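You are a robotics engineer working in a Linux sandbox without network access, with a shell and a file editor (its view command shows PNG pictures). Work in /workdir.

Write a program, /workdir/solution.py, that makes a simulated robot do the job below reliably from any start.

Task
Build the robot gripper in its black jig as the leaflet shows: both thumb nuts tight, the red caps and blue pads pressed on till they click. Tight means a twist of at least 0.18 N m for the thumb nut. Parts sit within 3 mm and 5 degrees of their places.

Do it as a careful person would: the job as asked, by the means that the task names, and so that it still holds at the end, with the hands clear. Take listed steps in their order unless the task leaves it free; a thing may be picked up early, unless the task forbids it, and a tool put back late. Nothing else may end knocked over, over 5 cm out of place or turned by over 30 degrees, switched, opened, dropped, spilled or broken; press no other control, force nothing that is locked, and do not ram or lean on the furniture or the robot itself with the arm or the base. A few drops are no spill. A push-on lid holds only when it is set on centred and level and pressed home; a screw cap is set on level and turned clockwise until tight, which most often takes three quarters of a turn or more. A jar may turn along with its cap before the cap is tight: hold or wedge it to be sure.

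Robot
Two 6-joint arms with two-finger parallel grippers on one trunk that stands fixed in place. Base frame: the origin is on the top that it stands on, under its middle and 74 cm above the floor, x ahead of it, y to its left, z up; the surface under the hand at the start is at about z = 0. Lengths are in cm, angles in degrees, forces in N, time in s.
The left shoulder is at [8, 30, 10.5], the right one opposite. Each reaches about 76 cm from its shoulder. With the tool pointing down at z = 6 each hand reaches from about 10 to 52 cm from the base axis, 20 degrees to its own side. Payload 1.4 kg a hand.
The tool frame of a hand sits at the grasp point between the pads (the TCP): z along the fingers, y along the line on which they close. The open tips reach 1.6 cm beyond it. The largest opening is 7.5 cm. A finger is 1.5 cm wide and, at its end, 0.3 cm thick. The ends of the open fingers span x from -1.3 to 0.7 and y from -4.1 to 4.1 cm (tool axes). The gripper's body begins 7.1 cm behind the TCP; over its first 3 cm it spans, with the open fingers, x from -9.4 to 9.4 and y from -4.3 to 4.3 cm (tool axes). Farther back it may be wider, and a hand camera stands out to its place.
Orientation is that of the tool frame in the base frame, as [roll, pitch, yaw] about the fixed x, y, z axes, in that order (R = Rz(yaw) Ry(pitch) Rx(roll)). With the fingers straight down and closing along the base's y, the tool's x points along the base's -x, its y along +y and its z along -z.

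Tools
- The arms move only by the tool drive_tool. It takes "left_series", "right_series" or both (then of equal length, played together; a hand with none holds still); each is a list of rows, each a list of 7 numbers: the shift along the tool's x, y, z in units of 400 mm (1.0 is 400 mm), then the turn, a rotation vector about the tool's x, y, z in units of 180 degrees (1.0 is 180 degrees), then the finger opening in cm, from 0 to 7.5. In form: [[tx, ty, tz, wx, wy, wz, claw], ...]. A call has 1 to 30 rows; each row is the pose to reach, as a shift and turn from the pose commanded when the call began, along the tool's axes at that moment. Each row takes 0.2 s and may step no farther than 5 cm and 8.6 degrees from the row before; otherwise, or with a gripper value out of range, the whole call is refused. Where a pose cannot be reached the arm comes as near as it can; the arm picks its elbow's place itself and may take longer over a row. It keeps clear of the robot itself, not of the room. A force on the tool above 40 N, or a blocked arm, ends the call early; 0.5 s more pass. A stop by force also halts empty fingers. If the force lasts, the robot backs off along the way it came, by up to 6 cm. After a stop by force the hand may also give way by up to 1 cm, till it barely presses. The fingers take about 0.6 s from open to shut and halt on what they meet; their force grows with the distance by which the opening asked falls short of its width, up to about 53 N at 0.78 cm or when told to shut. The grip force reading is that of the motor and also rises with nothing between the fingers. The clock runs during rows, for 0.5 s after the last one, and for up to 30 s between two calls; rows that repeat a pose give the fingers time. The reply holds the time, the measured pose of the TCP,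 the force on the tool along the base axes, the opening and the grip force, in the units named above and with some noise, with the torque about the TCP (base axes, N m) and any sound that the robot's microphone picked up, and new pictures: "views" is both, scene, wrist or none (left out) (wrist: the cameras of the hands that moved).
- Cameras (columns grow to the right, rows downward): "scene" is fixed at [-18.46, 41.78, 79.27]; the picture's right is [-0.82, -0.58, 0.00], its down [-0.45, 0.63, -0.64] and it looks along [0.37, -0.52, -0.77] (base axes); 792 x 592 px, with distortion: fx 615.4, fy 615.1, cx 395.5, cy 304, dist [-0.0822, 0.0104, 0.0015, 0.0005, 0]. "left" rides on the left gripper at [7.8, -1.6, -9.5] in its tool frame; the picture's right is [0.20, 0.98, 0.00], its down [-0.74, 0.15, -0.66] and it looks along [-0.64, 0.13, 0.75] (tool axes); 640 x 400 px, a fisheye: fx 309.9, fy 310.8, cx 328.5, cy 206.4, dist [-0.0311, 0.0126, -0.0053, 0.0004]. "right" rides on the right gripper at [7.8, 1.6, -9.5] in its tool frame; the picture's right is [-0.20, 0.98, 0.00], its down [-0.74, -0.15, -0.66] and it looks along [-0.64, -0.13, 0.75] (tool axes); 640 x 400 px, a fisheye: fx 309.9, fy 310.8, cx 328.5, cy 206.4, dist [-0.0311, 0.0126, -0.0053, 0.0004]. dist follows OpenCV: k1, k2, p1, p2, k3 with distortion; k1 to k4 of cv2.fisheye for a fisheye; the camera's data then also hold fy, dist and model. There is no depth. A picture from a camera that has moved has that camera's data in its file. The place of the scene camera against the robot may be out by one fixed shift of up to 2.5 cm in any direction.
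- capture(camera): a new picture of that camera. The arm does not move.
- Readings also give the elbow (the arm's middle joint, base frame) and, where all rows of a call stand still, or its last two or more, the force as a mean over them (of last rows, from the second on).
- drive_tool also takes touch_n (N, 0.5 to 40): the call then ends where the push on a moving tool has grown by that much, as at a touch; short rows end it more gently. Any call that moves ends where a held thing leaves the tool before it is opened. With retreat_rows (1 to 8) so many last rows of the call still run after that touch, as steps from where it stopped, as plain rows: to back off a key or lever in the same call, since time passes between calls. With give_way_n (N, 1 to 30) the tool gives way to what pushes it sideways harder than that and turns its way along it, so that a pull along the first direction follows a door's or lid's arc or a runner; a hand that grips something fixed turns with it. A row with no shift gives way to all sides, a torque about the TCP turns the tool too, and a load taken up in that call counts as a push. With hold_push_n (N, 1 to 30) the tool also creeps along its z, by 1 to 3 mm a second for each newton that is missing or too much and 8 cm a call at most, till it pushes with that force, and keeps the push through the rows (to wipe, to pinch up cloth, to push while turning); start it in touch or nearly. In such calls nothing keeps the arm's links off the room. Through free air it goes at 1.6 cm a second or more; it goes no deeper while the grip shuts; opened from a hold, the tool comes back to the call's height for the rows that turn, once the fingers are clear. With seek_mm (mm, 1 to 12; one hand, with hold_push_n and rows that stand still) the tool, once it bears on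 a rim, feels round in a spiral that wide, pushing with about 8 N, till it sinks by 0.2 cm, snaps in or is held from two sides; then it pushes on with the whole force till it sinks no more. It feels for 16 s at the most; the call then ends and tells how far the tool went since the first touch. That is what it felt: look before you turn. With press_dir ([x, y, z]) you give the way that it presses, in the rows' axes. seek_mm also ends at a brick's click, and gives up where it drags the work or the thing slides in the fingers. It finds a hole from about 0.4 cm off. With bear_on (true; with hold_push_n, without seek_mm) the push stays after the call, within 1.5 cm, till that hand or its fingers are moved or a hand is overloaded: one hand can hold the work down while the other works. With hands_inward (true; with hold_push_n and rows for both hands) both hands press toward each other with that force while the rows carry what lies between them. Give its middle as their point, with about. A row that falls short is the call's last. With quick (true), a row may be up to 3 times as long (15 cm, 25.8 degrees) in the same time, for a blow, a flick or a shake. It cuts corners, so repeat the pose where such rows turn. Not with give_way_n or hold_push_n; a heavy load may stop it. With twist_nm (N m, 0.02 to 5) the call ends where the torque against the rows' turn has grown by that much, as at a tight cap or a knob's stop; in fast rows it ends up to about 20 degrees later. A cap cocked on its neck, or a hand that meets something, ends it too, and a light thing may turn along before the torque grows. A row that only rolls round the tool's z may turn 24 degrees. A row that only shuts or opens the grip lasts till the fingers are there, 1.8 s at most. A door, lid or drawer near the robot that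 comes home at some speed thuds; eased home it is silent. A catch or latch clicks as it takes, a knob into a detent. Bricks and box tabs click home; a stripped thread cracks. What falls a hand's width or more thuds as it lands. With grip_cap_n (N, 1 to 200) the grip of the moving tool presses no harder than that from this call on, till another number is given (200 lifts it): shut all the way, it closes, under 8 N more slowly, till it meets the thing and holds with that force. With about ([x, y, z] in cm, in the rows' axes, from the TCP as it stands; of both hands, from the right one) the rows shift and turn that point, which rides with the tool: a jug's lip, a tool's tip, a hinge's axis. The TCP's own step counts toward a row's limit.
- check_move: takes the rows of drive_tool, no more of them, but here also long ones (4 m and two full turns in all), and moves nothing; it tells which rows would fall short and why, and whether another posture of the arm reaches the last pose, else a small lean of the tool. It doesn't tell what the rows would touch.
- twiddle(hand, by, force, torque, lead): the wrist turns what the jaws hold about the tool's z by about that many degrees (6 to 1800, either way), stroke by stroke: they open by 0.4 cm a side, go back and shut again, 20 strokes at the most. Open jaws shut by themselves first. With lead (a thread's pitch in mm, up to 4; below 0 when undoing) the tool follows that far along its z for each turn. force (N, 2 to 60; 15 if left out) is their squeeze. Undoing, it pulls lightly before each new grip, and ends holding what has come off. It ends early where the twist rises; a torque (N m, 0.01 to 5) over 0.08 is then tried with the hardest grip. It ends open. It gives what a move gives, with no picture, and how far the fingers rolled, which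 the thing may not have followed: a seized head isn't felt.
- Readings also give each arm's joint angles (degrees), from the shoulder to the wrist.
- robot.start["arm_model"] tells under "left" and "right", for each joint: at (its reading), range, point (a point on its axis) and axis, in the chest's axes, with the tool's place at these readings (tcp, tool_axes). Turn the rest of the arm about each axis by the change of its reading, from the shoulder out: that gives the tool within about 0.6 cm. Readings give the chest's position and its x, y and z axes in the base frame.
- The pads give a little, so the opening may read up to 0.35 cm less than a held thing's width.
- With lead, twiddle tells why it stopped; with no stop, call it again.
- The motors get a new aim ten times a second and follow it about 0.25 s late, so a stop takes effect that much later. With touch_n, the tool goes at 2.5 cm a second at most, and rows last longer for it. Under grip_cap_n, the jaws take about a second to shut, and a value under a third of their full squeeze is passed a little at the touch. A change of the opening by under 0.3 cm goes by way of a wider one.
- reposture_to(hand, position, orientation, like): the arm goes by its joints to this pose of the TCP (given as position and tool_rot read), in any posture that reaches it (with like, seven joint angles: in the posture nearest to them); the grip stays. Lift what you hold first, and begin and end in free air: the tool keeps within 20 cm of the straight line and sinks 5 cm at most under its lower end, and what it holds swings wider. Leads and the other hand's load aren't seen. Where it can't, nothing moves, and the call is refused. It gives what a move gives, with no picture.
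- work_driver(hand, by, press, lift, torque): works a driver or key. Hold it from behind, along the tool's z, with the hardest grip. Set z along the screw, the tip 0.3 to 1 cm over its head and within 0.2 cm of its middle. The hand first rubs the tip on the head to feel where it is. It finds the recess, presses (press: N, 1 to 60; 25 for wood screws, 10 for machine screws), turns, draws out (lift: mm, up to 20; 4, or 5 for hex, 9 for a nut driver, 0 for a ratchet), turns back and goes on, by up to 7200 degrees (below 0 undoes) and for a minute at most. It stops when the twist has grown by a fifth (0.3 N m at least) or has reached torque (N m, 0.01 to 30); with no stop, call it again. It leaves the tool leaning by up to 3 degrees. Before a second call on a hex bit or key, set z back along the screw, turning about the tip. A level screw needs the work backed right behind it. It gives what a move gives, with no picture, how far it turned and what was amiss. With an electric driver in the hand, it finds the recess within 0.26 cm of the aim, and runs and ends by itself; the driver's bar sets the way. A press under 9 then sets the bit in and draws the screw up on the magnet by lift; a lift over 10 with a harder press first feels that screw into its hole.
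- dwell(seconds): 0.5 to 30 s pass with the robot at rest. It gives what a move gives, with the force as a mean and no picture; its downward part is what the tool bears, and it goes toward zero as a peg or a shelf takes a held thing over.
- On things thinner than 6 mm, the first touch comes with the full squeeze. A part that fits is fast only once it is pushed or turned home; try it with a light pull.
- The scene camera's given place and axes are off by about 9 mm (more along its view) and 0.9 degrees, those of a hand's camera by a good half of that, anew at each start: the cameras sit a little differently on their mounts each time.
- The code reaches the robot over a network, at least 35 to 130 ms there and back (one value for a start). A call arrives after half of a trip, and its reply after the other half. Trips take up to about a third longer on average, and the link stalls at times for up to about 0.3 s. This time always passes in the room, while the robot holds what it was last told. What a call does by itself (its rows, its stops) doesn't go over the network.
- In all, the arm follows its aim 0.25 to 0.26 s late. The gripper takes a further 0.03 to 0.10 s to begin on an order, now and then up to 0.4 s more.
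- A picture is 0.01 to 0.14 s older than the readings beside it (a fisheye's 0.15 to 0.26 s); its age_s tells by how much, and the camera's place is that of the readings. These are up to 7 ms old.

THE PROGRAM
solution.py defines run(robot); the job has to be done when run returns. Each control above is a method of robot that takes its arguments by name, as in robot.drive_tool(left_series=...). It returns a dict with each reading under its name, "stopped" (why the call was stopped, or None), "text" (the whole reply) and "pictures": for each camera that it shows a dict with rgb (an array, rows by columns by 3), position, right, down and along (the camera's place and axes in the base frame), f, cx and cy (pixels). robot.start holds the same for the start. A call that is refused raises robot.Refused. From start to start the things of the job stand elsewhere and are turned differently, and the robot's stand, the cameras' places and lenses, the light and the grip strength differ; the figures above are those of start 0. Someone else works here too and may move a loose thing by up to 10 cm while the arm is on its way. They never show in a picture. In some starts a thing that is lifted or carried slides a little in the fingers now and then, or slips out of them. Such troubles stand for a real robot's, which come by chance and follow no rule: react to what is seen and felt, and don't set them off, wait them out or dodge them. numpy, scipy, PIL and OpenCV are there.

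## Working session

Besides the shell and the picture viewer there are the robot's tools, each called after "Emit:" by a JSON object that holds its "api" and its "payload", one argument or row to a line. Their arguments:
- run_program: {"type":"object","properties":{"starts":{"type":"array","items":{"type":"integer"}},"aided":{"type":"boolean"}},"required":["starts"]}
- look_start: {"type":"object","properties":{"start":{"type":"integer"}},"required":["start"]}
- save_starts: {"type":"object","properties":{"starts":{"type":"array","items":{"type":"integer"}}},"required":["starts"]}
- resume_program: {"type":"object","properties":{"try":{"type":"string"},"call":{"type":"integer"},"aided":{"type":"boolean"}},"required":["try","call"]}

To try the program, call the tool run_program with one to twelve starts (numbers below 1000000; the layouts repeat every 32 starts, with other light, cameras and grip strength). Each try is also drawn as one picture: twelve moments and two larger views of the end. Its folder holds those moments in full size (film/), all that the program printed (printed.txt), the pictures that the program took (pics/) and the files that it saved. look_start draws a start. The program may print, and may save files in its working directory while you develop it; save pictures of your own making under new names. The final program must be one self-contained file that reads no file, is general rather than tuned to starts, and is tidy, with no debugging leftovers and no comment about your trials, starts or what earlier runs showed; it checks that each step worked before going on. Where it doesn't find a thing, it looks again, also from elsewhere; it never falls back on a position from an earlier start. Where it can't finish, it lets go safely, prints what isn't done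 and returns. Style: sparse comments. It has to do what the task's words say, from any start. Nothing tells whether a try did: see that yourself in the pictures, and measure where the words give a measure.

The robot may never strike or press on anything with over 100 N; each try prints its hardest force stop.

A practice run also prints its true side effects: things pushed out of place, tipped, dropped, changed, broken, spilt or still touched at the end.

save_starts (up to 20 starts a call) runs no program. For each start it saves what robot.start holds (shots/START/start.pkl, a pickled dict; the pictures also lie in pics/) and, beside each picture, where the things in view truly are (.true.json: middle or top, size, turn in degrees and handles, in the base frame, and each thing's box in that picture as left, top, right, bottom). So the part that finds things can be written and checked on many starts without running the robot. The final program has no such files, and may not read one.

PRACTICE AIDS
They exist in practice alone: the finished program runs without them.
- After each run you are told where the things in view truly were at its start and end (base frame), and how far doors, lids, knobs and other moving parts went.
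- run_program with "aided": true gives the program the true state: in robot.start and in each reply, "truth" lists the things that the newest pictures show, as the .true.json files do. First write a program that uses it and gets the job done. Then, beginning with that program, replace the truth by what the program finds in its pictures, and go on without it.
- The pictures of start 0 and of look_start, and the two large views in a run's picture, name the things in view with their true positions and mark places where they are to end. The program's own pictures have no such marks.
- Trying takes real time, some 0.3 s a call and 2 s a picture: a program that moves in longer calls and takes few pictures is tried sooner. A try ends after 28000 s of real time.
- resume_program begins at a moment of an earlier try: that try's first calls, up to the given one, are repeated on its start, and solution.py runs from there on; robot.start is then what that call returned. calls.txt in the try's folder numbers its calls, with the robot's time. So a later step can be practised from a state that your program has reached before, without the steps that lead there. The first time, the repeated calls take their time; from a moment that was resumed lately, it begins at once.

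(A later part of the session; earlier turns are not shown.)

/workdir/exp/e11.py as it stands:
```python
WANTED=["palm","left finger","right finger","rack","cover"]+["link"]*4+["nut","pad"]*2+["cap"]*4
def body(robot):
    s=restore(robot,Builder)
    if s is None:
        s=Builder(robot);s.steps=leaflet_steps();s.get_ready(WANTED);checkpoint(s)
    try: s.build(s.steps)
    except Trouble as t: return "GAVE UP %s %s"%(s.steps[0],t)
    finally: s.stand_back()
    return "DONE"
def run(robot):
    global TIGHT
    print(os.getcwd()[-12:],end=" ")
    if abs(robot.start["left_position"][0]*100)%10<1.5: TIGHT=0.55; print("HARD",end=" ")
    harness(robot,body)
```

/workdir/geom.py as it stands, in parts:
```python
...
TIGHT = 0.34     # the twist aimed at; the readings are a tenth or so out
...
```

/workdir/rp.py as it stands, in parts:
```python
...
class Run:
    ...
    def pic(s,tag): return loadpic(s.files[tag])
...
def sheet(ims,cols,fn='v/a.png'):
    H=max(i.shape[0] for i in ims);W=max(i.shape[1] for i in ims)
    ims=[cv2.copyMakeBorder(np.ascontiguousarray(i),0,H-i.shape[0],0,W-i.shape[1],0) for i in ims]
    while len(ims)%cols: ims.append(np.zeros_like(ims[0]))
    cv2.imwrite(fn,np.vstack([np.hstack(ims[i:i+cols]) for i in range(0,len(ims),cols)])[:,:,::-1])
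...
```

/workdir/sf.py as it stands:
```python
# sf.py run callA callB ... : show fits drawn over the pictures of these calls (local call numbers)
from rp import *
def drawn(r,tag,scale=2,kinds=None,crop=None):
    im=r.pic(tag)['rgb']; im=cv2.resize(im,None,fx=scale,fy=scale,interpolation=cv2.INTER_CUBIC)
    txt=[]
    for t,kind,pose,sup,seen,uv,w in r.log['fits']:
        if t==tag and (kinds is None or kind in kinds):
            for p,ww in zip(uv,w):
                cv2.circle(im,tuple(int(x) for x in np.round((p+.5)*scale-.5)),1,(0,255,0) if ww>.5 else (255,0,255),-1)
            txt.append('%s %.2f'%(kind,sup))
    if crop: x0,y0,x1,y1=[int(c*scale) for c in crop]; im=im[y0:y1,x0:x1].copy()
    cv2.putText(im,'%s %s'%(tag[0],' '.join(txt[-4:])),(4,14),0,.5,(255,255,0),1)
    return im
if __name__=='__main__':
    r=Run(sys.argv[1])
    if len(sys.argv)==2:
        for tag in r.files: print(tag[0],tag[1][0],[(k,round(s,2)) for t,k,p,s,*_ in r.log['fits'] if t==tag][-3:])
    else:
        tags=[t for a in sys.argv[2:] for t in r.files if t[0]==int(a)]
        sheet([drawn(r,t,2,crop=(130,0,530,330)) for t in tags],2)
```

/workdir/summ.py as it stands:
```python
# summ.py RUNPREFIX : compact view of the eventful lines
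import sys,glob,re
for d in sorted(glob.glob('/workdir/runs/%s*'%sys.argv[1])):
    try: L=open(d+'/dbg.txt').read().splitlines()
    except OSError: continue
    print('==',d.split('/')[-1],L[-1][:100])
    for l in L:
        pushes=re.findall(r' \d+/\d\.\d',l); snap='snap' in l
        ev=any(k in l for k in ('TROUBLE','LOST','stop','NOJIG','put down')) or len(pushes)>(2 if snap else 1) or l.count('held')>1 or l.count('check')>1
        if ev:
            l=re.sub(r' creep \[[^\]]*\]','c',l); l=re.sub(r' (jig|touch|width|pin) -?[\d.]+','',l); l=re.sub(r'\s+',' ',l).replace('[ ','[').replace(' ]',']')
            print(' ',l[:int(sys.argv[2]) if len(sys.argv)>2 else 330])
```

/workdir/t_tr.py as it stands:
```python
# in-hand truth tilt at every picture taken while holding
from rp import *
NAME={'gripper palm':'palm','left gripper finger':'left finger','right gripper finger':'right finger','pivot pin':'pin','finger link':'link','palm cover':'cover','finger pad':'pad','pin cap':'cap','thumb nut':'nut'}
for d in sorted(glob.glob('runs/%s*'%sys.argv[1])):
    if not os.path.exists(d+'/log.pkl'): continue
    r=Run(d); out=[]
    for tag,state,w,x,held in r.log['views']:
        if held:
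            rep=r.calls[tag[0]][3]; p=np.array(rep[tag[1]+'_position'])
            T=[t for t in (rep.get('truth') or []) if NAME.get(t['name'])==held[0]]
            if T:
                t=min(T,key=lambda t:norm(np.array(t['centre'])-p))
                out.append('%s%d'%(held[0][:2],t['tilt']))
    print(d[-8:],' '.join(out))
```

Emit:
{"api": "run_program", "payload": {
  "starts": [13,14,16,17,18,19,21,22,25,26,27,10],
  "aided": true
}}

```text
start 13: the program ran to its end; ended at 2351 s after 943 calls; force stops 0; side effects: none; picture: runs/018_start13/film.png
truly, at the start (base frame, cm): gripper palm middle [18.4, 1.5, 2.1], turned -168.0 degrees; left gripper finger middle [22.4, 12.9, 1.7], turned -80.0 degrees; right gripper finger middle [36.5, 5.0, 1.7], turned 149.0 degrees; pivot pin middle [38.7, -28.3, 2.1], turned -99.0 degrees; finger link middle [20.3, -18.6, 0.5], turned 21.0 degrees; pivot pin middle [38.1, -31.9, 2.1], turned -99.0 degrees; finger link middle [29.2, -42.3, 0.5], turned 161.0 degrees; pivot pin middle [37.5, -35.4, 2.1], turned -99.0 degrees; finger link middle [44.2, -43.5, 0.5], turned -15.0 degrees; pivot pin middle [37.0, -39.0, 2.1], turned -99.0 degrees; finger link middle [49.3, -16.1, 0.5], turned 14.0 degrees; palm cover middle [54.1, 16.4, 0.4], turned 34.0 degrees; thumb nut middle [36.8, 30.2, 0.8], turned 117.0 degrees; finger pad middle [44.0, -25.0, 1.0], turned 82.0 degrees; pin cap middle [44.8, -13.4, 0.7], turned -168.0 degrees; pin cap middle [24.5, -47.7, 0.7], turned 1.0 degrees
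truly, at the end (base frame, cm): gripper palm middle [27.2, -14.0, 2.9], turned -91.0 degrees; left gripper finger middle [37.7, -8.7, 2.5], turned -90.0 degrees; right gripper finger middle [37.7, -19.3, 2.5], turned -90.0 degrees; finger link middle [30.8, -19.8, 2.7], turned -109.0 degrees; finger link middle [32.0, -16.7, 2.7], turned -109.0 degrees; finger link middle [32.1, -11.3, 2.7], turned -70.0 degrees; finger link middle [30.8, -8.3, 2.7], turned -69.0 degrees; palm cover middle [27.7, -14.1, 3.6], turned -91.0 degrees; thumb nut middle [26.2, -11.1, 4.7], turned 50.0 degrees; pin cap middle [33.8, -20.8, 3.9], turned -168.0 degrees; pin cap middle [35.0, -17.7, 3.9], turned 46.0 degrees; thumb nut middle [26.2, -16.9, 4.7], turned -82.0 degrees; yellow plug middle [23.5, 43.8, 0.7], turned 180.0 degrees; blue plug middle [28.7, 47.3, 0.7], turned 180.0 degrees; black plug middle [33.9, 45.2, 0.7], turned 180.0 degrees; white plug middle [39.1, 47.0, 0.7], turned 180.0 degrees
/018_start13 GAVE UP ('cap', 3) no cap is to be found mem 216 calls 943 cpu 183 real 3052 sim 2351.1

start 14: the program ran to its end; ended at 1344 s after 745 calls; force stops 0; side effects: none; picture: runs/018_start14/film.png
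truly, at the start (base frame, cm): gripper palm middle [18.7, 20.7, 2.1], turned -179.0 degrees; left gripper finger middle [50.2, 36.9, 1.7], turned 173.0 degrees; right gripper finger middle [35.5, 22.8, 1.7], turned -174.0 degrees; pivot pin middle [37.4, -6.4, 2.1], turned -73.0 degrees; finger link middle [14.3, -1.0, 0.5], turned -151.0 degrees; pivot pin middle [38.4, -9.9, 2.1], turned -73.0 degrees; finger link middle [23.8, -5.0, 0.5], turned -95.0 degrees; pivot pin middle [39.5, -13.3, 2.1], turned -73.0 degrees; finger link middle [28.0, -36.6, 0.5], turned 167.0 degrees; pivot pin middle [40.5, -16.8, 2.1], turned -73.0 degrees; finger link middle [47.8, -34.6, 0.5], turned -131.0 degrees; palm cover middle [30.0, 47.2, 0.4], turned 10.0 degrees; thumb nut middle [21.3, 34.9, 0.8], turned -72.0 degrees; finger pad middle [47.0, -19.1, 1.0], turned -27.0 degrees; pin cap middle [35.0, -38.4, 0.7], turned -69.0 degrees; pin cap middle [29.2, -28.6, 0.7], turned 146.0 degrees
truly, at the end (base frame, cm): gripper palm middle [27.2, 6.0, 2.9], turned -91.0 degrees; left gripper finger middle [37.7, 11.2, 2.5], turned -90.0 degrees; right gripper finger middle [37.7, 0.7, 2.5], turned -90.0 degrees; pivot pin middle [29.1, 4.4, 2.8], turned -76.0 degrees; finger link middle [32.0, 3.3, 2.7], turned -110.0 degrees; pivot pin middle [27.9, 10.7, 2.8], turned -47.0 degrees; finger link middle [30.8, 11.7, 2.7], turned 110.0 degrees; pivot pin middle [27.9, 1.3, 2.8], turned -43.0 degrees; finger link middle [30.8, 0.3, 2.7], turned -109.0 degrees; finger link middle [32.0, 8.6, 2.7], turned -71.0 degrees; palm cover middle [27.6, 6.0, 3.6], turned -91.0 degrees; thumb nut middle [26.2, 3.1, 4.7], turned -99.0 degrees; finger pad middle [40.9, 9.7, 2.4], turned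 -91.0 degrees; pin cap middle [33.7, -0.8, 3.9], turned -159.0 degrees; pin cap middle [34.9, 2.3, 3.9], turned -170.0 degrees; thumb nut middle [26.2, 8.9, 4.7], turned 3.0 degrees
/018_start14 DONE mem 197 calls 745 cpu 86 real 2240 sim 1343.7

start 16: the program ran to its end; ended at 1353 s after 686 calls; force stops 0; side effects: none; picture: runs/018_start16/film.png
truly, at the start (base frame, cm): gripper palm middle [30.1, 23.1, 2.1], turned 85.0 degrees; left gripper finger middle [43.1, 35.0, 1.7], turned -99.0 degrees; right gripper finger middle [17.8, 4.4, 1.7], turned 12.0 degrees; pivot pin middle [35.7, -10.0, 2.1], turned -84.0 degrees; finger link middle [30.5, -32.4, 0.5], turned -142.0 degrees; pivot pin middle [36.1, -13.5, 2.1], turned -84.0 degrees; finger link middle [18.7, -8.3, 0.5], turned 151.0 degrees; pivot pin middle [36.5, -17.1, 2.1], turned -84.0 degrees; finger link middle [45.1, -30.1, 0.5], turned -173.0 degrees; pivot pin middle [36.9, -20.7, 2.1], turned -84.0 degrees; finger link middle [26.7, -7.1, 0.5], turned -125.0 degrees; palm cover middle [23.3, 48.2, 0.4], turned 2.0 degrees; thumb nut middle [18.7, 36.2, 0.8], turned -111.0 degrees; finger pad middle [29.9, -18.5, 1.0], turned -44.0 degrees; pin cap middle [46.7, -9.5, 0.7], turned -62.0 degrees; pin cap middle [46.2, 2.3, 0.7], turned -20.0 degrees
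truly, at the end (base frame, cm): gripper palm middle [27.2, 6.0, 2.9], turned -91.0 degrees; left gripper finger middle [37.7, 11.3, 2.5], turned -91.0 degrees; right gripper finger middle [37.7, 0.7, 2.5], turned -90.0 degrees; pivot pin middle [28.0, 10.7, 2.8], turned -58.0 degrees; finger link middle [30.8, 0.3, 2.7], turned 70.0 degrees; finger link middle [32.0, 3.4, 2.7], turned -109.0 degrees; pivot pin middle [29.1, 7.6, 2.8], turned -40.0 degrees; finger link middle [30.9, 11.7, 2.7], turned -69.0 degrees; pivot pin middle [29.1, 4.4, 2.8], turned -45.0 degrees; finger link middle [32.0, 8.7, 2.7], turned -69.0 degrees; palm cover middle [27.6, 6.0, 3.6], turned -91.0 degrees; thumb nut middle [26.2, 8.9, 4.7], turned 170.0 degrees; finger pad middle [40.9, 2.3, 2.4], turned -90.0 degrees; pin cap middle [34.9, 9.7, 3.9], turned -63.0 degrees; pin cap middle [34.9, 2.3, 3.9], turned 115.0 degrees; thumb nut middle [26.2, 3.1, 4.7], turned -85.0 degrees
/018_start16 DONE mem 202 calls 686 cpu 87 real 2306 sim 1353.2

start 17: the program ran to its end; ended at 1306 s after 674 calls; force stops 0; side effects: none; picture: runs/018_start17/film.png
truly, at the start (base frame, cm): gripper palm middle [15.2, 6.6, 2.1], turned -49.0 degrees; left gripper finger middle [36.0, 0.4, 1.7], turned -89.0 degrees; right gripper finger middle [33.4, -9.2, 1.7], turned -160.0 degrees; pivot pin middle [39.7, -35.7, 2.1], turned -78.0 degrees; finger link middle [13.6, -14.3, 0.5], turned 72.0 degrees; pivot pin middle [40.4, -39.3, 2.1], turned -78.0 degrees; finger link middle [17.4, -27.9, 0.5], turned 147.0 degrees; pivot pin middle [41.2, -42.8, 2.1], turned -78.0 degrees; pivot pin middle [41.9, -46.3, 2.1], turned -78.0 degrees; finger link middle [23.5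, -55.0, 0.5], turned -61.0 degrees; palm cover middle [37.2, 9.3, 0.4], turned -12.0 degrees; thumb nut middle [51.9, 2.7, 0.8], turned 64.0 degrees; finger pad middle [39.4, -54.5, 1.0], turned 85.0 degrees; pin cap middle [35.0, -49.8, 0.7], turned -67.0 degrees; pin cap middle [21.1, -48.8, 0.7], turned -149.0 degrees; thumb nut middle [48.0, -18.6, 0.8], turned 177.0 degrees
truly, at the end (base frame, cm): gripper palm middle [27.2, -24.0, 2.9], turned -91.0 degrees; left gripper finger middle [37.7, -18.7, 2.5], turned -90.0 degrees; right gripper finger middle [37.7, -29.3, 2.5], turned -90.0 degrees; pivot pin middle [29.1, -25.6, 2.8], turned -16.0 degrees; finger link middle [32.0, -21.3, 2.7], turned -70.0 degrees; pivot pin middle [29.1, -22.4, 2.8], turned 165.0 degrees; finger link middle [30.8, -18.2, 2.7], turned 110.0 degrees; finger link middle [30.8, -29.7, 2.7], turned -109.0 degrees; pivot pin middle [27.9, -19.3, 2.8], turned 122.0 degrees; finger link middle [32.0, -26.6, 2.7], turned 71.0 degrees; palm cover middle [27.6, -24.0, 3.6], turned -91.0 degrees; thumb nut middle [26.2, -21.1, 4.7], turned 6.0 degrees; finger pad middle [40.9, -27.7, 2.4], turned 90.0 degrees; pin cap middle [33.7, -30.8, 3.9], turned -36.0 degrees; pin cap middle [35.0, -27.7, 3.9], turned -118.0 degrees; thumb nut middle [26.2, -26.9, 4.7], turned 12.0 degrees
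/018_start17 DONE mem 175 calls 674 cpu 71 real 2181 sim 1306.1

start 18: the program ran to its end; ended at 1379 s after 720 calls; force stops 0; side effects: none; picture: runs/018_start18/film.png
truly, at the start (base frame, cm): gripper palm middle [19.5, -3.0, 2.1], turned -137.0 degrees; left gripper finger middle [31.1, -8.9, 1.7], turned -17.0 degrees; right gripper finger middle [41.9, -10.6, 1.7], turned 96.0 degrees; pivot pin middle [41.8, -39.4, 2.1], turned -87.0 degrees; finger link middle [24.8, -39.6, 0.5], turned 102.0 degrees; pivot pin middle [42.0, -43.0, 2.1], turned -87.0 degrees; finger link middle [9.4, -51.1, 0.5], turned -72.0 degrees; pivot pin middle [42.2, -46.6, 2.1], turned -87.0 degrees; finger link middle [53.4, -50.0, 0.5], turned 102.0 degrees; pivot pin middle [42.4, -50.2, 2.1], turned -87.0 degrees; finger link middle [19.1, -60.4, 0.5], turned 81.0 degrees; palm cover middle [38.6, 13.5, 0.4], turned 46.0 degrees; thumb nut middle [17.6, -21.0, 0.8], turned -26.0 degrees; finger pad middle [51.8, -58.4, 1.0], turned 120.0 degrees; pin cap middle [11.3, -37.0, 0.7], turned -67.0 degrees; pin cap middle [45.8, -27.3, 0.7], turned 139.0 degrees
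truly, at the end (base frame, cm): gripper palm middle [27.2, -24.0, 2.9], turned -90.0 degrees; left gripper finger middle [37.7, -18.7, 2.5], turned -90.0 degrees; right gripper finger middle [37.7, -29.3, 2.5], turned -90.0 degrees; finger link middle [32.0, -26.7, 2.7], turned 70.0 degrees; finger link middle [32.1, -21.3, 2.7], turned 110.0 degrees; finger link middle [30.8, -18.2, 2.7], turned 110.0 degrees; pivot pin middle [28.0, -19.3, 2.8], turned -148.0 degrees; finger link middle [30.8, -29.8, 2.7], turned 71.0 degrees; palm cover middle [27.7, -24.0, 3.6], turned -91.0 degrees; thumb nut middle [26.2, -26.9, 4.7], turned 165.0 degrees; finger pad middle [40.9, -20.3, 2.4], turned -90.0 degrees; pin cap middle [33.7, -17.2, 3.9], turned 158.0 degrees; pin cap middle [33.8, -30.8, 3.9], turned 140.0 degrees; thumb nut middle [26.2, -21.1, 4.7], turned -75.0 degrees; finger pad middle [40.9, -27.7, 2.4], turned -90.0 degrees; pin cap middle [35.0, -27.7, 3.9], turned 175.0 degrees
/018_start18 DONE mem 183 calls 720 cpu 85 real 2477 sim 1378.6

start 19: the program ran to its end; ended at 1439 s after 751 calls; force stops 0; side effects: none; picture: runs/018_start19/film.png
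truly, at the start (base frame, cm): gripper palm middle [13.2, -12.5, 2.1], turned 170.0 degrees; left gripper finger middle [45.5, -5.2, 1.7], turned 142.0 degrees; right gripper finger middle [44.5, -18.6, 1.7], turned 72.0 degrees; pivot pin middle [38.2, -49.7, 2.1], turned -92.0 degrees; finger link middle [14.6, -46.5, 0.5], turned -26.0 degrees; pivot pin middle [38.1, -53.3, 2.1], turned -92.0 degrees; finger link middle [21.9, -63.4, 0.5], turned 84.0 degrees; pivot pin middle [37.9, -56.9, 2.1], turned -92.0 degrees; finger link middle [21.4, -53.0, 0.5], turned 170.0 degrees; pivot pin middle [37.8, -60.5, 2.1], turned -92.0 degrees; finger link middle [32.2, -76.5, 0.5], turned 65.0 degrees; palm cover middle [25.7, 1.8, 0.4], turned 159.0 degrees; thumb nut middle [14.2, -20.5, 0.8], turned 36.0 degrees; finger pad middle [48.9, -48.8, 1.0], turned 64.0 degrees; pin cap middle [11.9, -36.2, 0.7], turned 153.0 degrees; pin cap middle [20.9, -72.6, 0.7], turned 37.0 degrees
truly, at the end (base frame, cm): gripper palm middle [27.2, -34.0, 2.9], turned -91.0 degrees; left gripper finger middle [37.6, -28.7, 2.5], turned -90.0 degrees; right gripper finger middle [37.7, -39.3, 2.5], turned -89.0 degrees; finger link middle [32.0, -36.7, 2.7], turned 70.0 degrees; finger link middle [30.8, -39.8, 2.7], turned 70.0 degrees; finger link middle [32.0, -31.3, 2.7], turned -71.0 degrees; finger link middle [30.8, -28.2, 2.7], turned 110.0 degrees; palm cover middle [27.6, -33.9, 3.6], turned -91.0 degrees; thumb nut middle [26.2, -31.1, 4.7], turned -26.0 degrees; finger pad middle [40.9, -30.2, 2.4], turned 90.0 degrees; pin cap middle [33.7, -27.2, 3.9], turned 137.0 degrees; pin cap middle [34.9, -37.7, 3.9], turned 98.0 degrees; thumb nut middle [26.2, -36.9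, 4.7], turned 95.0 degrees; finger pad middle [40.9, -37.7, 2.4], turned 91.0 degrees; pin cap middle [33.8, -40.9, 3.9], turned 111.0 degrees; pin cap middle [34.9, -30.3, 3.9], turned -35.0 degrees
/018_start19 HARD DONE mem 181 calls 751 cpu 84 real 2428 sim 1439.2

start 21: the program ran to its end; ended at 1411 s after 741 calls; force stops 0; side effects: none; picture: runs/018_start21/film.png
truly, at the start (base frame, cm): gripper palm middle [11.3, 8.5, 2.1], turned -1.0 degrees; left gripper finger middle [47.2, 25.8, 1.7], turned 81.0 degrees; right gripper finger middle [34.1, 12.2, 1.7], turned 67.0 degrees; pivot pin middle [42.9, -19.3, 2.1], turned -112.0 degrees; finger link middle [32.4, -19.7, 0.5], turned -8.0 degrees; pivot pin middle [41.5, -22.7, 2.1], turned -112.0 degrees; finger link middle [13.2, -6.8, 0.5], turned 118.0 degrees; pivot pin middle [40.1, -26.0, 2.1], turned -112.0 degrees; finger link middle [24.9, -24.3, 0.5], turned -140.0 degrees; pivot pin middle [38.8, -29.3, 2.1], turned -112.0 degrees; finger link middle [31.5, -42.2, 0.5], turned -37.0 degrees; palm cover middle [25.8, 28.3, 0.4], turned 2.0 degrees; thumb nut middle [39.8, 32.9, 0.8], turned -132.0 degrees; finger pad middle [11.9, -15.0, 1.0], turned 31.0 degrees; pin cap middle [21.5, -34.8, 0.7], turned 171.0 degrees; pin cap middle [45.9, 4.1, 0.7], turned -100.0 degrees
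truly, at the end (base frame, cm): gripper palm middle [27.2, -4.0, 2.9], turned -90.0 degrees; left gripper finger middle [37.7, 1.3, 2.5], turned -90.0 degrees; right gripper finger middle [37.7, -9.3, 2.5], turned -90.0 degrees; pivot pin middle [28.0, 0.7, 2.8], turned 91.0 degrees; finger link middle [32.1, -6.6, 2.7], turned -110.0 degrees; pivot pin middle [27.9, -8.7, 2.8], turned -79.0 degrees; finger link middle [30.8, 1.8, 2.7], turned 110.0 degrees; finger link middle [32.0, -1.3, 2.7], turned -70.0 degrees; pivot pin middle [29.1, -5.6, 2.8], turned 101.0 degrees; finger link middle [30.8, -9.8, 2.7], turned -110.0 degrees; palm cover middle [27.7, -4.0, 3.6], turned -90.0 degrees; thumb nut middle [26.2, -1.1, 4.7], turned 158.0 degrees; pin cap middle [35.0, -7.7, 3.9], turned -173.0 degrees; pin cap middle [33.8, 2.9, 3.9], turned -55.0 degrees; thumb nut middle [26.2, -6.9, 4.7], turned 45.0 degrees; finger pad middle [40.9, -7.7, 2.4], turned 90.0 degrees
/018_start21 DONE mem 178 calls 741 cpu 85 real 2317 sim 1410.5

start 22: the program ran to its end; ended at 1415 s after 747 calls; force stops 0; side effects: none; picture: runs/018_start22/film.png
truly, at the start (base frame, cm): gripper palm middle [53.6, 19.5, 2.1], turned 1.0 degrees; left gripper finger middle [13.5, -14.5, 1.7], turned 175.0 degrees; right gripper finger middle [40.4, -1.2, 1.7], turned 82.0 degrees; pivot pin middle [32.8, -25.7, 2.1], turned -115.0 degrees; finger link middle [45.7, -16.5, 0.5], turned 178.0 degrees; pivot pin middle [31.3, -29.0, 2.1], turned -115.0 degrees; finger link middle [52.0, -48.4, 0.5], turned 149.0 degrees; pivot pin middle [29.8, -32.3, 2.1], turned -115.0 degrees; finger link middle [46.0, -41.3, 0.5], turned -179.0 degrees; pivot pin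 middle [28.3, -35.5, 2.1], turned -115.0 degrees; finger link middle [18.4, -38.9, 0.5], turned -148.0 degrees; palm cover middle [10.7, 15.6, 0.4], turned 166.0 degrees; thumb nut middle [37.2, 25.5, 0.8], turned 53.0 degrees; finger pad middle [38.0, -32.8, 1.0], turned 159.0 degrees; pin cap middle [49.3, -10.5, 0.7], turned 15.0 degrees; pin cap middle [18.0, -30.6, 0.7], turned -59.0 degrees
truly, at the end (base frame, cm): gripper palm middle [27.2, -14.0, 2.9], turned -90.0 degrees; left gripper finger middle [37.7, -8.7, 2.5], turned -90.0 degrees; right gripper finger middle [37.7, -19.3, 2.5], turned -90.0 degrees; pivot pin middle [29.1, -15.7, 2.8], turned -92.0 degrees; finger link middle [30.8, -19.8, 2.7], turned 71.0 degrees; pivot pin middle [29.1, -12.4, 2.8], turned 139.0 degrees; finger link middle [32.1, -11.3, 2.7], turned -70.0 degrees; finger link middle [32.0, -16.7, 2.7], turned -110.0 degrees; pivot pin middle [27.9, -9.3, 2.8], turned -14.0 degrees; finger link middle [30.9, -8.2, 2.7], turned -70.0 degrees; palm cover middle [27.7, -14.1, 3.6], turned -90.0 degrees; thumb nut middle [26.2, -11.1, 4.7], turned -25.0 degrees; finger pad middle [40.9, -17.7, 2.4], turned 90.0 degrees; pin cap middle [33.8, -7.2, 3.9], turned -179.0 degrees; pin cap middle [33.7, -20.8, 3.9], turned 76.0 degrees; thumb nut middle [26.2, -16.9, 4.7], turned 19.0 degrees
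/018_start22 DONE mem 189 calls 747 cpu 110 real 2384 sim 1415.3

start 25: the program ran to its end; ended at 1392 s after 719 calls; force stops 0; side effects: none; picture: runs/018_start25/film.png
truly, at the start (base frame, cm): gripper palm middle [38.2, 19.6, 2.1], turned -177.0 degrees; left gripper finger middle [53.3, 30.0, 1.7], turned 85.0 degrees; right gripper finger middle [37.0, 10.9, 1.7], turned -83.0 degrees; pivot pin middle [44.8, -17.3, 2.1], turned -96.0 degrees; finger link middle [18.5, -7.8, 0.5], turned 141.0 degrees; pivot pin middle [44.4, -20.9, 2.1], turned -96.0 degrees; finger link middle [25.7, -20.4, 0.5], turned -67.0 degrees; pivot pin middle [44.0, -24.5, 2.1], turned -96.0 degrees; finger link middle [31.1, -35.3, 0.5], turned 93.0 degrees; pivot pin middle [43.7, -28.1, 2.1], turned -96.0 degrees; finger link middle [16.4, -33.2, 0.5], turned 18.0 degrees; palm cover middle [13.0, 7.1, 0.4], turned -74.0 degrees; thumb nut middle [25.4, 13.6, 0.8], turned 20.0 degrees; finger pad middle [51.0, -42.2, 1.0], turned -155.0 degrees; pin cap middle [26.3, -40.0, 0.7], turned -3.0 degrees; pin cap middle [47.0, -37.6, 0.7], turned 176.0 degrees
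truly, at the end (base frame, cm): gripper palm middle [27.2, -4.0, 2.9], turned -91.0 degrees; left gripper finger middle [37.7, 1.3, 2.5], turned -90.0 degrees; right gripper finger middle [37.7, -9.3, 2.5], turned -90.0 degrees; pivot pin middle [28.0, 0.7, 2.8], turned 100.0 degrees; finger link middle [30.8, -9.8, 2.7], turned 70.0 degrees; pivot pin middle [27.9, -8.7, 2.8], turned 104.0 degrees; finger link middle [32.0, -6.7, 2.7], turned -110.0 degrees; pivot pin middle [29.1, -2.4, 2.8], turned 121.0 degrees; finger link middle [32.0, -1.3, 2.7], turned 110.0 degrees; pivot pin middle [29.1, -5.6, 2.8], turned -41.0 degrees; finger link middle [30.9, 1.8, 2.7], turned 110.0 degrees; palm cover middle [27.7, -3.9, 3.6], turned -91.0 degrees; thumb nut middle [26.2, -6.9, 4.7], turned -54.0 degrees; finger pad middle [40.9, -0.3, 2.4], turned -90.0 degrees; pin cap middle [35.0, -7.7, 3.9], turned 117.0 degrees; pin cap middle [35.0, -0.3, 3.9], turned 26.0 degrees
/018_start25 DONE mem 200 calls 719 cpu 101 real 2260 sim 1391.9

start 26: the program ran to its end; ended at 1389 s after 736 calls; force stops 0; side effects: none; picture: runs/018_start26/film.png
truly, at the start (base frame, cm): gripper palm middle [13.7, -6.4, 2.1], turned 90.0 degrees; left gripper finger middle [42.1, 20.4, 1.7], turned 52.0 degrees; right gripper finger middle [38.4, 4.3, 1.7], turned 107.0 degrees; pivot pin middle [39.4, -32.0, 2.1], turned -63.0 degrees; finger link middle [13.9, -20.7, 0.5], turned 13.0 degrees; pivot pin middle [41.0, -35.2, 2.1], turned -63.0 degrees; finger link middle [46.7, -10.0, 0.5], turned -153.0 degrees; pivot pin middle [42.7, -38.4, 2.1], turned -63.0 degrees; finger link middle [47.2, -23.8, 0.5], turned 128.0 degrees; pivot pin middle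 [44.3, -41.6, 2.1], turned -63.0 degrees; finger link middle [34.6, -53.1, 0.5], turned 7.0 degrees; palm cover middle [13.9, 11.4, 0.4], turned -49.0 degrees; thumb nut middle [26.0, 5.6, 0.8], turned 103.0 degrees; finger pad middle [18.9, -31.4, 1.0], turned 109.0 degrees; pin cap middle [31.9, -35.7, 0.7], turned 66.0 degrees; pin cap middle [51.0, -48.6, 0.7], turned 30.0 degrees
truly, at the end (base frame, cm): gripper palm middle [27.2, -14.0, 2.9], turned -90.0 degrees; left gripper finger middle [37.7, -8.7, 2.5], turned -90.0 degrees; right gripper finger middle [37.7, -19.2, 2.5], turned -90.0 degrees; pivot pin middle [29.1, -15.6, 2.8], turned 148.0 degrees; finger link middle [30.9, -8.2, 2.7], turned -69.0 degrees; pivot pin middle [29.1, -12.4, 2.8], turned -180.0 degrees; finger link middle [32.1, -11.4, 2.7], turned 110.0 degrees; pivot pin middle [27.9, -18.8, 2.8], turned -173.0 degrees; finger link middle [30.8, -19.8, 2.7], turned 71.0 degrees; pivot pin middle [28.0, -9.3, 2.8], turned 14.0 degrees; finger link middle [32.0, -16.7, 2.7], turned 71.0 degrees; palm cover middle [27.6, -14.1, 3.6], turned -91.0 degrees; thumb nut middle [26.2, -16.9, 4.7], turned 78.0 degrees; finger pad middle [40.9, -10.3, 2.4], turned 90.0 degrees; pin cap middle [34.9, -17.7, 3.9], turned -83.0 degrees; pin cap middle [33.8, -20.8, 3.9], turned 91.0 degrees
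/018_start26 DONE mem 183 calls 736 cpu 81 real 2211 sim 1389.1

start 27: the program ran to its end; ended at 1375 s after 736 calls; force stops 0; side effects: none; picture: runs/018_start27/film.png
truly, at the start (base frame, cm): gripper palm middle [27.9, 18.8, 2.1], turned 3.0 degrees; left gripper finger middle [36.0, 50.0, 1.7], turned -101.0 degrees; right gripper finger middle [43.2, 24.0, 1.7], turned 15.0 degrees; pivot pin middle [28.6, -13.7, 2.1], turned -109.0 degrees; finger link middle [42.7, -31.7, 0.5], turned -145.0 degrees; pivot pin middle [27.5, -17.1, 2.1], turned -109.0 degrees; finger link middle [11.3, -14.7, 0.5], turned -140.0 degrees; pivot pin middle [26.3, -20.5, 2.1], turned -109.0 degrees; finger link middle [38.4, -15.8, 0.5], turned -103.0 degrees; pivot pin middle [25.2, -24.0, 2.1], turned -109.0 degrees; finger link middle [46.4, 4.9, 0.5], turned -165.0 degrees; palm cover middle [16.5, 43.7, 0.4], turned -80.0 degrees; thumb nut middle [46.7, 33.3, 0.8], turned -163.0 degrees; finger pad middle [11.0, -3.1, 1.0], turned 109.0 degrees; pin cap middle [19.0, -0.8, 0.7], turned -147.0 degrees; pin cap middle [23.1, -5.7, 0.7], turned -17.0 degrees
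truly, at the end (base frame, cm): gripper palm middle [27.2, 6.0, 2.9], turned -91.0 degrees; left gripper finger middle [37.7, 11.3, 2.5], turned -90.0 degrees; right gripper finger middle [37.7, 0.7, 2.5], turned -90.0 degrees; pivot pin middle [29.1, 7.6, 2.8], turned 106.0 degrees; finger link middle [32.0, 3.3, 2.7], turned 70.0 degrees; pivot pin middle [29.1, 4.4, 2.8], turned -136.0 degrees; finger link middle [30.8, 0.2, 2.7], turned 70.0 degrees; pivot pin middle [27.9, 1.3, 2.8], turned -180.0 degrees; finger link middle [32.1, 8.7, 2.7], turned -70.0 degrees; pivot pin middle [27.9, 10.7, 2.8], turned -147.0 degrees; finger link middle [30.8, 11.7, 2.7], turned -70.0 degrees; palm cover middle [27.6, 6.0, 3.6], turned -90.0 degrees; thumb nut middle [26.2, 3.1, 4.7], turned 92.0 degrees; finger pad middle [40.9, 2.3, 2.4], turned 90.0 degrees; pin cap middle [35.0, 9.7, 3.9], turned -147.0 degrees; pin cap middle [33.8, -0.8, 3.9], turned 179.0 degrees
/018_start27 DONE mem 178 calls 736 cpu 81 real 2276 sim 1375.1

start 10: the program ran to its end; ended at 1519 s after 819 calls; force stops 0; side effects: none; picture: runs/018_start10/film.png
truly, at the start (base frame, cm): gripper palm middle [23.6, 2.1, 2.1], turned -9.0 degrees; left gripper finger middle [8.7, 14.1, 1.7], turned -42.0 degrees; right gripper finger middle [-8.2, 20.6, 1.7], turned -121.0 degrees; pivot pin middle [32.6, 45.1, 2.1], turned 26.0 degrees; finger link middle [51.9, 30.8, 0.5], turned -25.0 degrees; pivot pin middle [35.8, 46.7, 2.1], turned 26.0 degrees; finger link middle [52.9, 57.4, 0.5], turned 129.0 degrees; pivot pin middle [39.1, 48.2, 2.1], turned 26.0 degrees; finger link middle [38.4, 71.5, 0.5], turned -92.0 degrees; pivot pin middle [42.3, 49.8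, 2.1], turned 26.0 degrees; finger link middle [39.9, 28.4, 0.5], turned -10.0 degrees; palm cover middle [-14.1, 3.8, 0.4], turned -12.0 degrees; thumb nut middle [3.5, 7.7, 0.8], turned 112.0 degrees; finger pad middle [46.7, 43.8, 1.0], turned 156.0 degrees; pin cap middle [16.6, 19.7, 0.7], turned -46.0 degrees; pin cap middle [32.3, 66.0, 0.7], turned 45.0 degrees
truly, at the end (base frame, cm): gripper palm middle [26.0, 29.1, 2.9], turned 44.0 degrees; left gripper finger middle [14.9, 32.8, 2.5], turned 45.0 degrees; right gripper finger middle [22.3, 40.3, 2.5], turned 45.0 degrees; finger link middle [20.7, 30.7, 2.7], turned 66.0 degrees; finger link middle [27.6, 35.8, 2.7], turned 25.0 degrees; finger link middle [19.4, 27.6, 2.7], turned 65.0 degrees; pivot pin middle [22.2, 26.3, 2.8], turned 11.0 degrees; finger link middle [24.5, 34.4, 2.7], turned -155.0 degrees; palm cover middle [25.7, 29.4, 3.6], turned 44.0 degrees; thumb nut middle [24.6, 26.4, 4.7], turned 84.0 degrees; finger pad middle [13.7, 36.1, 2.4], turned 46.0 degrees; pin cap middle [23.2, 37.3, 3.9], turned 43.0 degrees; pin cap middle [26.2, 38.6, 3.9], turned 75.0 degrees; thumb nut middle [28.8, 30.4, 4.7], turned -48.0 degrees; finger pad middle [19.0, 41.5, 2.4], turned 45.0 degrees; pin cap middle [16.6, 28.9, 3.9], turned 141.0 degrees
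/018_start10 DONE mem 185 calls 819 cpu 86 real 2380 sim 1518.5
```

```bash
cd /workdir
rm -rf src_bak2; cp -r src src_bak2; grep -l crack runs/018*/dbg.txt; python summ.py 018 210 | grep -v "put down\|torque grew\|RESULT DONE" | cut -c1-215; grep -h "nip" runs/018_start19/dbg.txt | sed 's/.*on\]//; s/.*one\]//' | cut -c1-400
```

```text
  right finger left p0 r0 s0 w1.6 [-30. 12.] seen 0.50 0.66 held 0.66 0.68 [0.08 0.01 2.31]c 4/0.0 [0.01 0.01 0.2] 3/0.5 [0.03 0.03 0.18] 12/0.0 [0.03 0.05 0.15] check 0.71 0.71 217 [-0.01 0.02 -0.47] @128
  pin left p0 r0 s0 w0.8 [26. -3.] seen 0.62 0.73 held 0.78 0.56 [-0.04 -0. -0.1]c 4/0.0 [-0.02 -0.07 0.77] 3/0.5 [0.01 -0. -0.16] check 0.74 0.75 25 [0.06 0.05 0.] @219
  cover left p-8 r0 s18 w5.0 [-46. 4.] TROUBLE no clear way for the left arm
   [stop stopped in row 4 (left hand): the held thing left the tool; the commanded pose is now the measured one]
   [LOST [-46.96 6.18 0.] 5.454814184639529 0.0] TROUBLE the cover slipped out of the hand
  cap left p8 r0 s0 w1.5 [5. 12.] seen 0.60 0.83 held 0.82 0.83 [-0.04 0.02 -0.01] NOJIGcc 4/0.0 [0. -0.03 0.12] 12/0.0 [-0. -0. -0.03] heard: snap NOJIG check 0.73 0.74 27 [0.05 -0. 0.] @818
== 018_start13 RESULT GAVE UP ('cap', 3) no cap is to be found
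  link right p0 r0 s0 w1.6 [28. -4.] seen 0.71 0.80 held 0.77 0.77 [0.03 -0. -0.45]c 4/0.0 [-0.09 -0.02 2.02] 3/0.5 [0.05 0.04 -0.08] check 0.80 0.81 84 [0.02 0.03 -0.41] @241
  cap right p0 r20 s0 w1.5 [26. 28.] TROUBLE the cap is not where it was
  cap right p8 r20 s0 w1.5 [26. 28.] TROUBLE the cap is not where it was
  cap right p30 r20 s0 w1.5 [26. 28.] seen 0.75 0.84 TROUBLE the jaws missed the cap
  cap right p15 r20 s0 w1.5 [26. 28.] TROUBLE the cap is not where it was TROUBLE no cap is to be found TROUBLE no cap is to be found TROUBLE no cap is to be found TROUBLE no cap is to be found TROUBLE no cap is 
  link right p15 r0 s0 w1.6 [41. 15.] seen 0.72 0.81 held 0.79 0.79 [-0.01 -0.05 -0.3]c 4/0.0 [-0.09 0.1 1.88] 3/0.5 [-0.08 0.13 1.75] 12/0.0 [-0.07 0.09 1.65] 4/0.8 [-0.12 0.17 1.71] held 0.79 0.79 [0.02 -0.04 -
  nut left p0 r0 s0 w2.5 [-26. 8.] TROUBLE the nut is not where it was
  nut left p15 r0 s0 w2.5 [-22. 11.] TROUBLE the nut is not where it was
  cap right p15 r0 s0 w1.5 [42. 7.] seen 0.75 0.84 held 0.71 0.78 [0.09 0.05 5.15] held 0.81 0.84 [-0.02 -0.04 -0.19]c 4/0.0 [0.07 -0.03 0.09] 12/0.0 [0.11 -0.09 -0.05] heard: snap check 0.81 0.80 28 [0.04 -0.01 
  cap right p22 r0 s0 w1.5 [30. 8.] seen 0.75 0.84 held 0.84 0.85 [0. -0.01 -0.11]cc 4/0.0 [-0.09 -0.07 0.92] 12/0.0 [-0.09 -0.24 0.08] 6/0.5 [0. -0.24 -0.04] heard: snap check 0.80 0.80 28 [0.11 -0.01 -0.03] @74
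  link left p0 r0 s0 w1.6 [14. -15.] seen 0.71 0.79 held 0.77 0.76 [-0.01 -0.09 -0.51]c 4/0.0 [0.09 -0.01 2.18] 3/0.5 [0.02 -0.07 -0.] check 0.81 0.81 86 [0.03 -0.04 -0.25] @236
  pin right p0 r0 s0 w0.8 [19. 9.] seen 0.59 0.74 held 0.75 0.50 [-0.13 -0.08 0.21]cc 4/0.0 [0.04 0. 0.72] 3/0.5 [0.03 -0.03 -0.19] check 0.69 0.71 26 [-0.1 0.05 -0.02] @160
  link right p30 r0 s0 w1.6 [26. 20.] seen 0.69 0.78 held 0.70 0.71 [-0. -0.04 -0.77]c 4/0.0 [-0.05 0.04 1.67] 3/0.5 [-0.08 0.07 0.01] check 0.80 0.81 58 [-0.01 0.07 0.12] @276
  pad right p30 r0 s0 w1.5 [39. 18.] seen 0.75 0.84 held 0.83 0.85 [0.06 -0.05 -0.95]c 4/0.0 [-0.05 0.11 1.43] 12/0.0 [-0.02 0.26 1.41] 6/0.5 [-0.03 0.6 1.42] 16/0.0 [-0.03 0.79 1.35] 6/0.8 [-0.04 1.11 1.43] 22/0
   [stop out of reach] TROUBLE out of reach
   [stop out of reach] TROUBLE out of reach
  right finger right p0 r0 s0 w1.6 [-18. 0.] seen 0.59 0.68 held 0.68 0.68 [0.03 -0.05 -0.08]c 4/0.0 [0.05 -0.03 0.24] 3/0.5 [0.12 -0.06 0.15] check 0.65 0.68 264 [0.02 -0.02 0.51] @146
  nut right p0 r0 s0 w2.5 [-14. -19.] seen 0.67 0.76 held 0.72 0.76 [0.12 0.04 -0.39]cc 4/0.0 [-0.03 0.01 0.13] 3/0.5 [-0.03 -0.04 0.14] check 0.75 0.76 51 [0.01 0.04 0.03] @468
   [stop out of reach]
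   [stop out of reach]
   [stop out of reach]
   [stop out of reach]
   [stop out of reach]
   [stop out of reach]
   [stop out of reach] TROUBLE a fingertip landed on something
   [stop out of reach]
   [stop out of reach]
   [stop out of reach]
   [stop out of reach]
   [stop out of reach]
   [stop out of reach]
   [stop out of reach]
   [stop out of reach] TROUBLE a fingertip landed on something
   [stop out of reach]
   [stop out of reach]
   [stop out of reach]
   [stop out of reach]
   [stop out of reach]
   [stop out of reach]
   [stop out of reach]
   [stop out of reach]
   [stop out of reach] TROUBLE a fingertip landed on something
   [stop out of reach]
   [stop out of reach]
  palm right p8 r0 s0 w5.0 [-12. -22.] seen 0.65 0.75 held 0.65 0.66 [0.1 0.19 2.94]c 4/0.0 [-0.02 -0.02 0.44] 3/0.5 [0.1 0.02 0.13] check 0.68 0.68 285 [0.04 0.04 -0.58] @55
  nut left p15 r0 s0 w2.5 [-26. 2.] seen 0.70 0.79 held 0.78 0.80 [0.13 0.08 -0.21]cc 4/0.0 [-0.03 0.01 0.43] 3/0.5 [0.01 -0.13 0.08] check 0.79 0.80 50 [0.04 0.05 0.11] @391
  pad right p8 r0 s0 w1.5 [11. -21.] seen 0.75 0.84 held 0.81 0.84 [-0.06 -0.04 -0.13]c 4/0.0 [-0.07 0.19 1.41] 12/0.0 [-0.07 0.17 1.27] 6/0.5 [-0.09 0.17 1.22] 16/0.0 [-0.13 0.2 1.11] 6/0.8 [-0.11 0.31 1.2] 22/0
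  palm left p15 r0 s0 w5.0 [-34. 20.] seen 0.61 0.70 held 0.69 0.69 [0.03 0.01 0.08]c 4/0.0 [0.07 0.09 0.5] 3/0.5 [-0.07 0.06 -0.11] check 0.68 0.68 277 [0.01 0.06 0.11] @54
  link right p-8 r0 s0 w1.6 [25. -15.] TROUBLE the link is not where it was
  link right p8 r10 s-33 w1.6 [3. 12.] seen 0.71 0.81 TROUBLE the jaws missed the link
  link right p8 r10 s-33 w1.6 [2. 12.] seen 0.52 0.82 TROUBLE there is no room for the hand
  cover right p0 r0 s0 w5.0 [-30. -23.] seen 0.71 0.80 held 0.76 0.77 [-0.02 -0.03 -6.77] held 0.77 0.78 [-0.01 0.02 -0.44]cc 4/0.0 [-0.02 0.06 -0.1] check 0.77 0.69 183 [-0.04 0.02 -0.04] @394
  nut left p15 r0 s0 w2.5 [-40. 4.] seen 0.69 0.78 held 0.82 0.83 [0.1 0.01 -0.48]cc 4/0.0 [-0.09 -0.01 0.16] 3/0.5 [-0.09 -0.01 0.13] check 0.82 0.83 50 [0.07 -0.02 0.] @522
  cap right p0 r0 s0 w1.5 [5. 14.] TROUBLE the cap is not where it was
   [stop out of reach] TROUBLE out of reach
   [stop out of reach] TROUBLE out of reach
  left finger left p0 r0 s0 w1.6 [-44. 3.] TROUBLE the left finger is not where it was
  pin right p0 r0 s0 w0.8 [23. -6.] seen 0.66 0.76 held 0.65 0.45 [-0.13 -0.08 -0.01]cc 4/0.0 [-0.21 0.14 0.95] 3/0.5 [-0.36 0.09 0.88] 12/0.0 [-0.41 0.07 0.79] 4/0.8 [-0.46 0.15 0.86] held 0.71 0.66 [-0.01 -0.01
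 2255 nip [0.1  0.24 0.3  0.27 0.34 0.53 0.48 0.42 0.42 0.6  0.6 ]  2460 jig 0.84 twist 0.60 height -0.09 0.77 0.51 @441
 2255 nip [0.27 0.19 0.42 0.52 0.59 0.47 0.74 0.49 0.59 0.51 0.2  0.38 0.63 0.63]  2460 jig 0.84 twist 0.63 height -0.05 0.79 0.51 @546
```

```bash
cd /workdir && grep -c "out of reach" runs/018*/dbg.txt | grep -v ":0" | tr '\n' ' '; echo; python - <<'EOF'
from sf import *
r=Run('018_start13'); ck_=[n for n,k,name in r.log['notes']][-1]
tags=[t for t in r.files if t[0]>ck_][:8]; print(tags)
for n,name,kw,rep,t in r.log['calls'][ck_:ck_+45]:
    T=[(x['centre'],x['tilt']) for x in (rep.get('truth') or []) if x['name']=='pin cap' and x['centre'][2]<2 and kw.get('views')=='wrist']
    if T: print(n,T,end=';')
ims=[cv2.putText(cv2.resize(r.pic(t)['rgb'],None,fx=.62,fy=.62,interpolation=cv2.INTER_AREA),str(t[0]),(4,14),0,.5,(255,255,0),1) for t in tags[:6]]
sheet(ims,3)
EOF
```

```text
runs/018_start18/dbg.txt:2 runs/018_start19/dbg.txt:26 runs/018_start26/dbg.txt:2 
[(701, 'right'), (702, 'right'), (703, 'right'), (704, 'right'), (705, 'right'), (722, 'right'), (723, 'right'), (724, 'right')]
```

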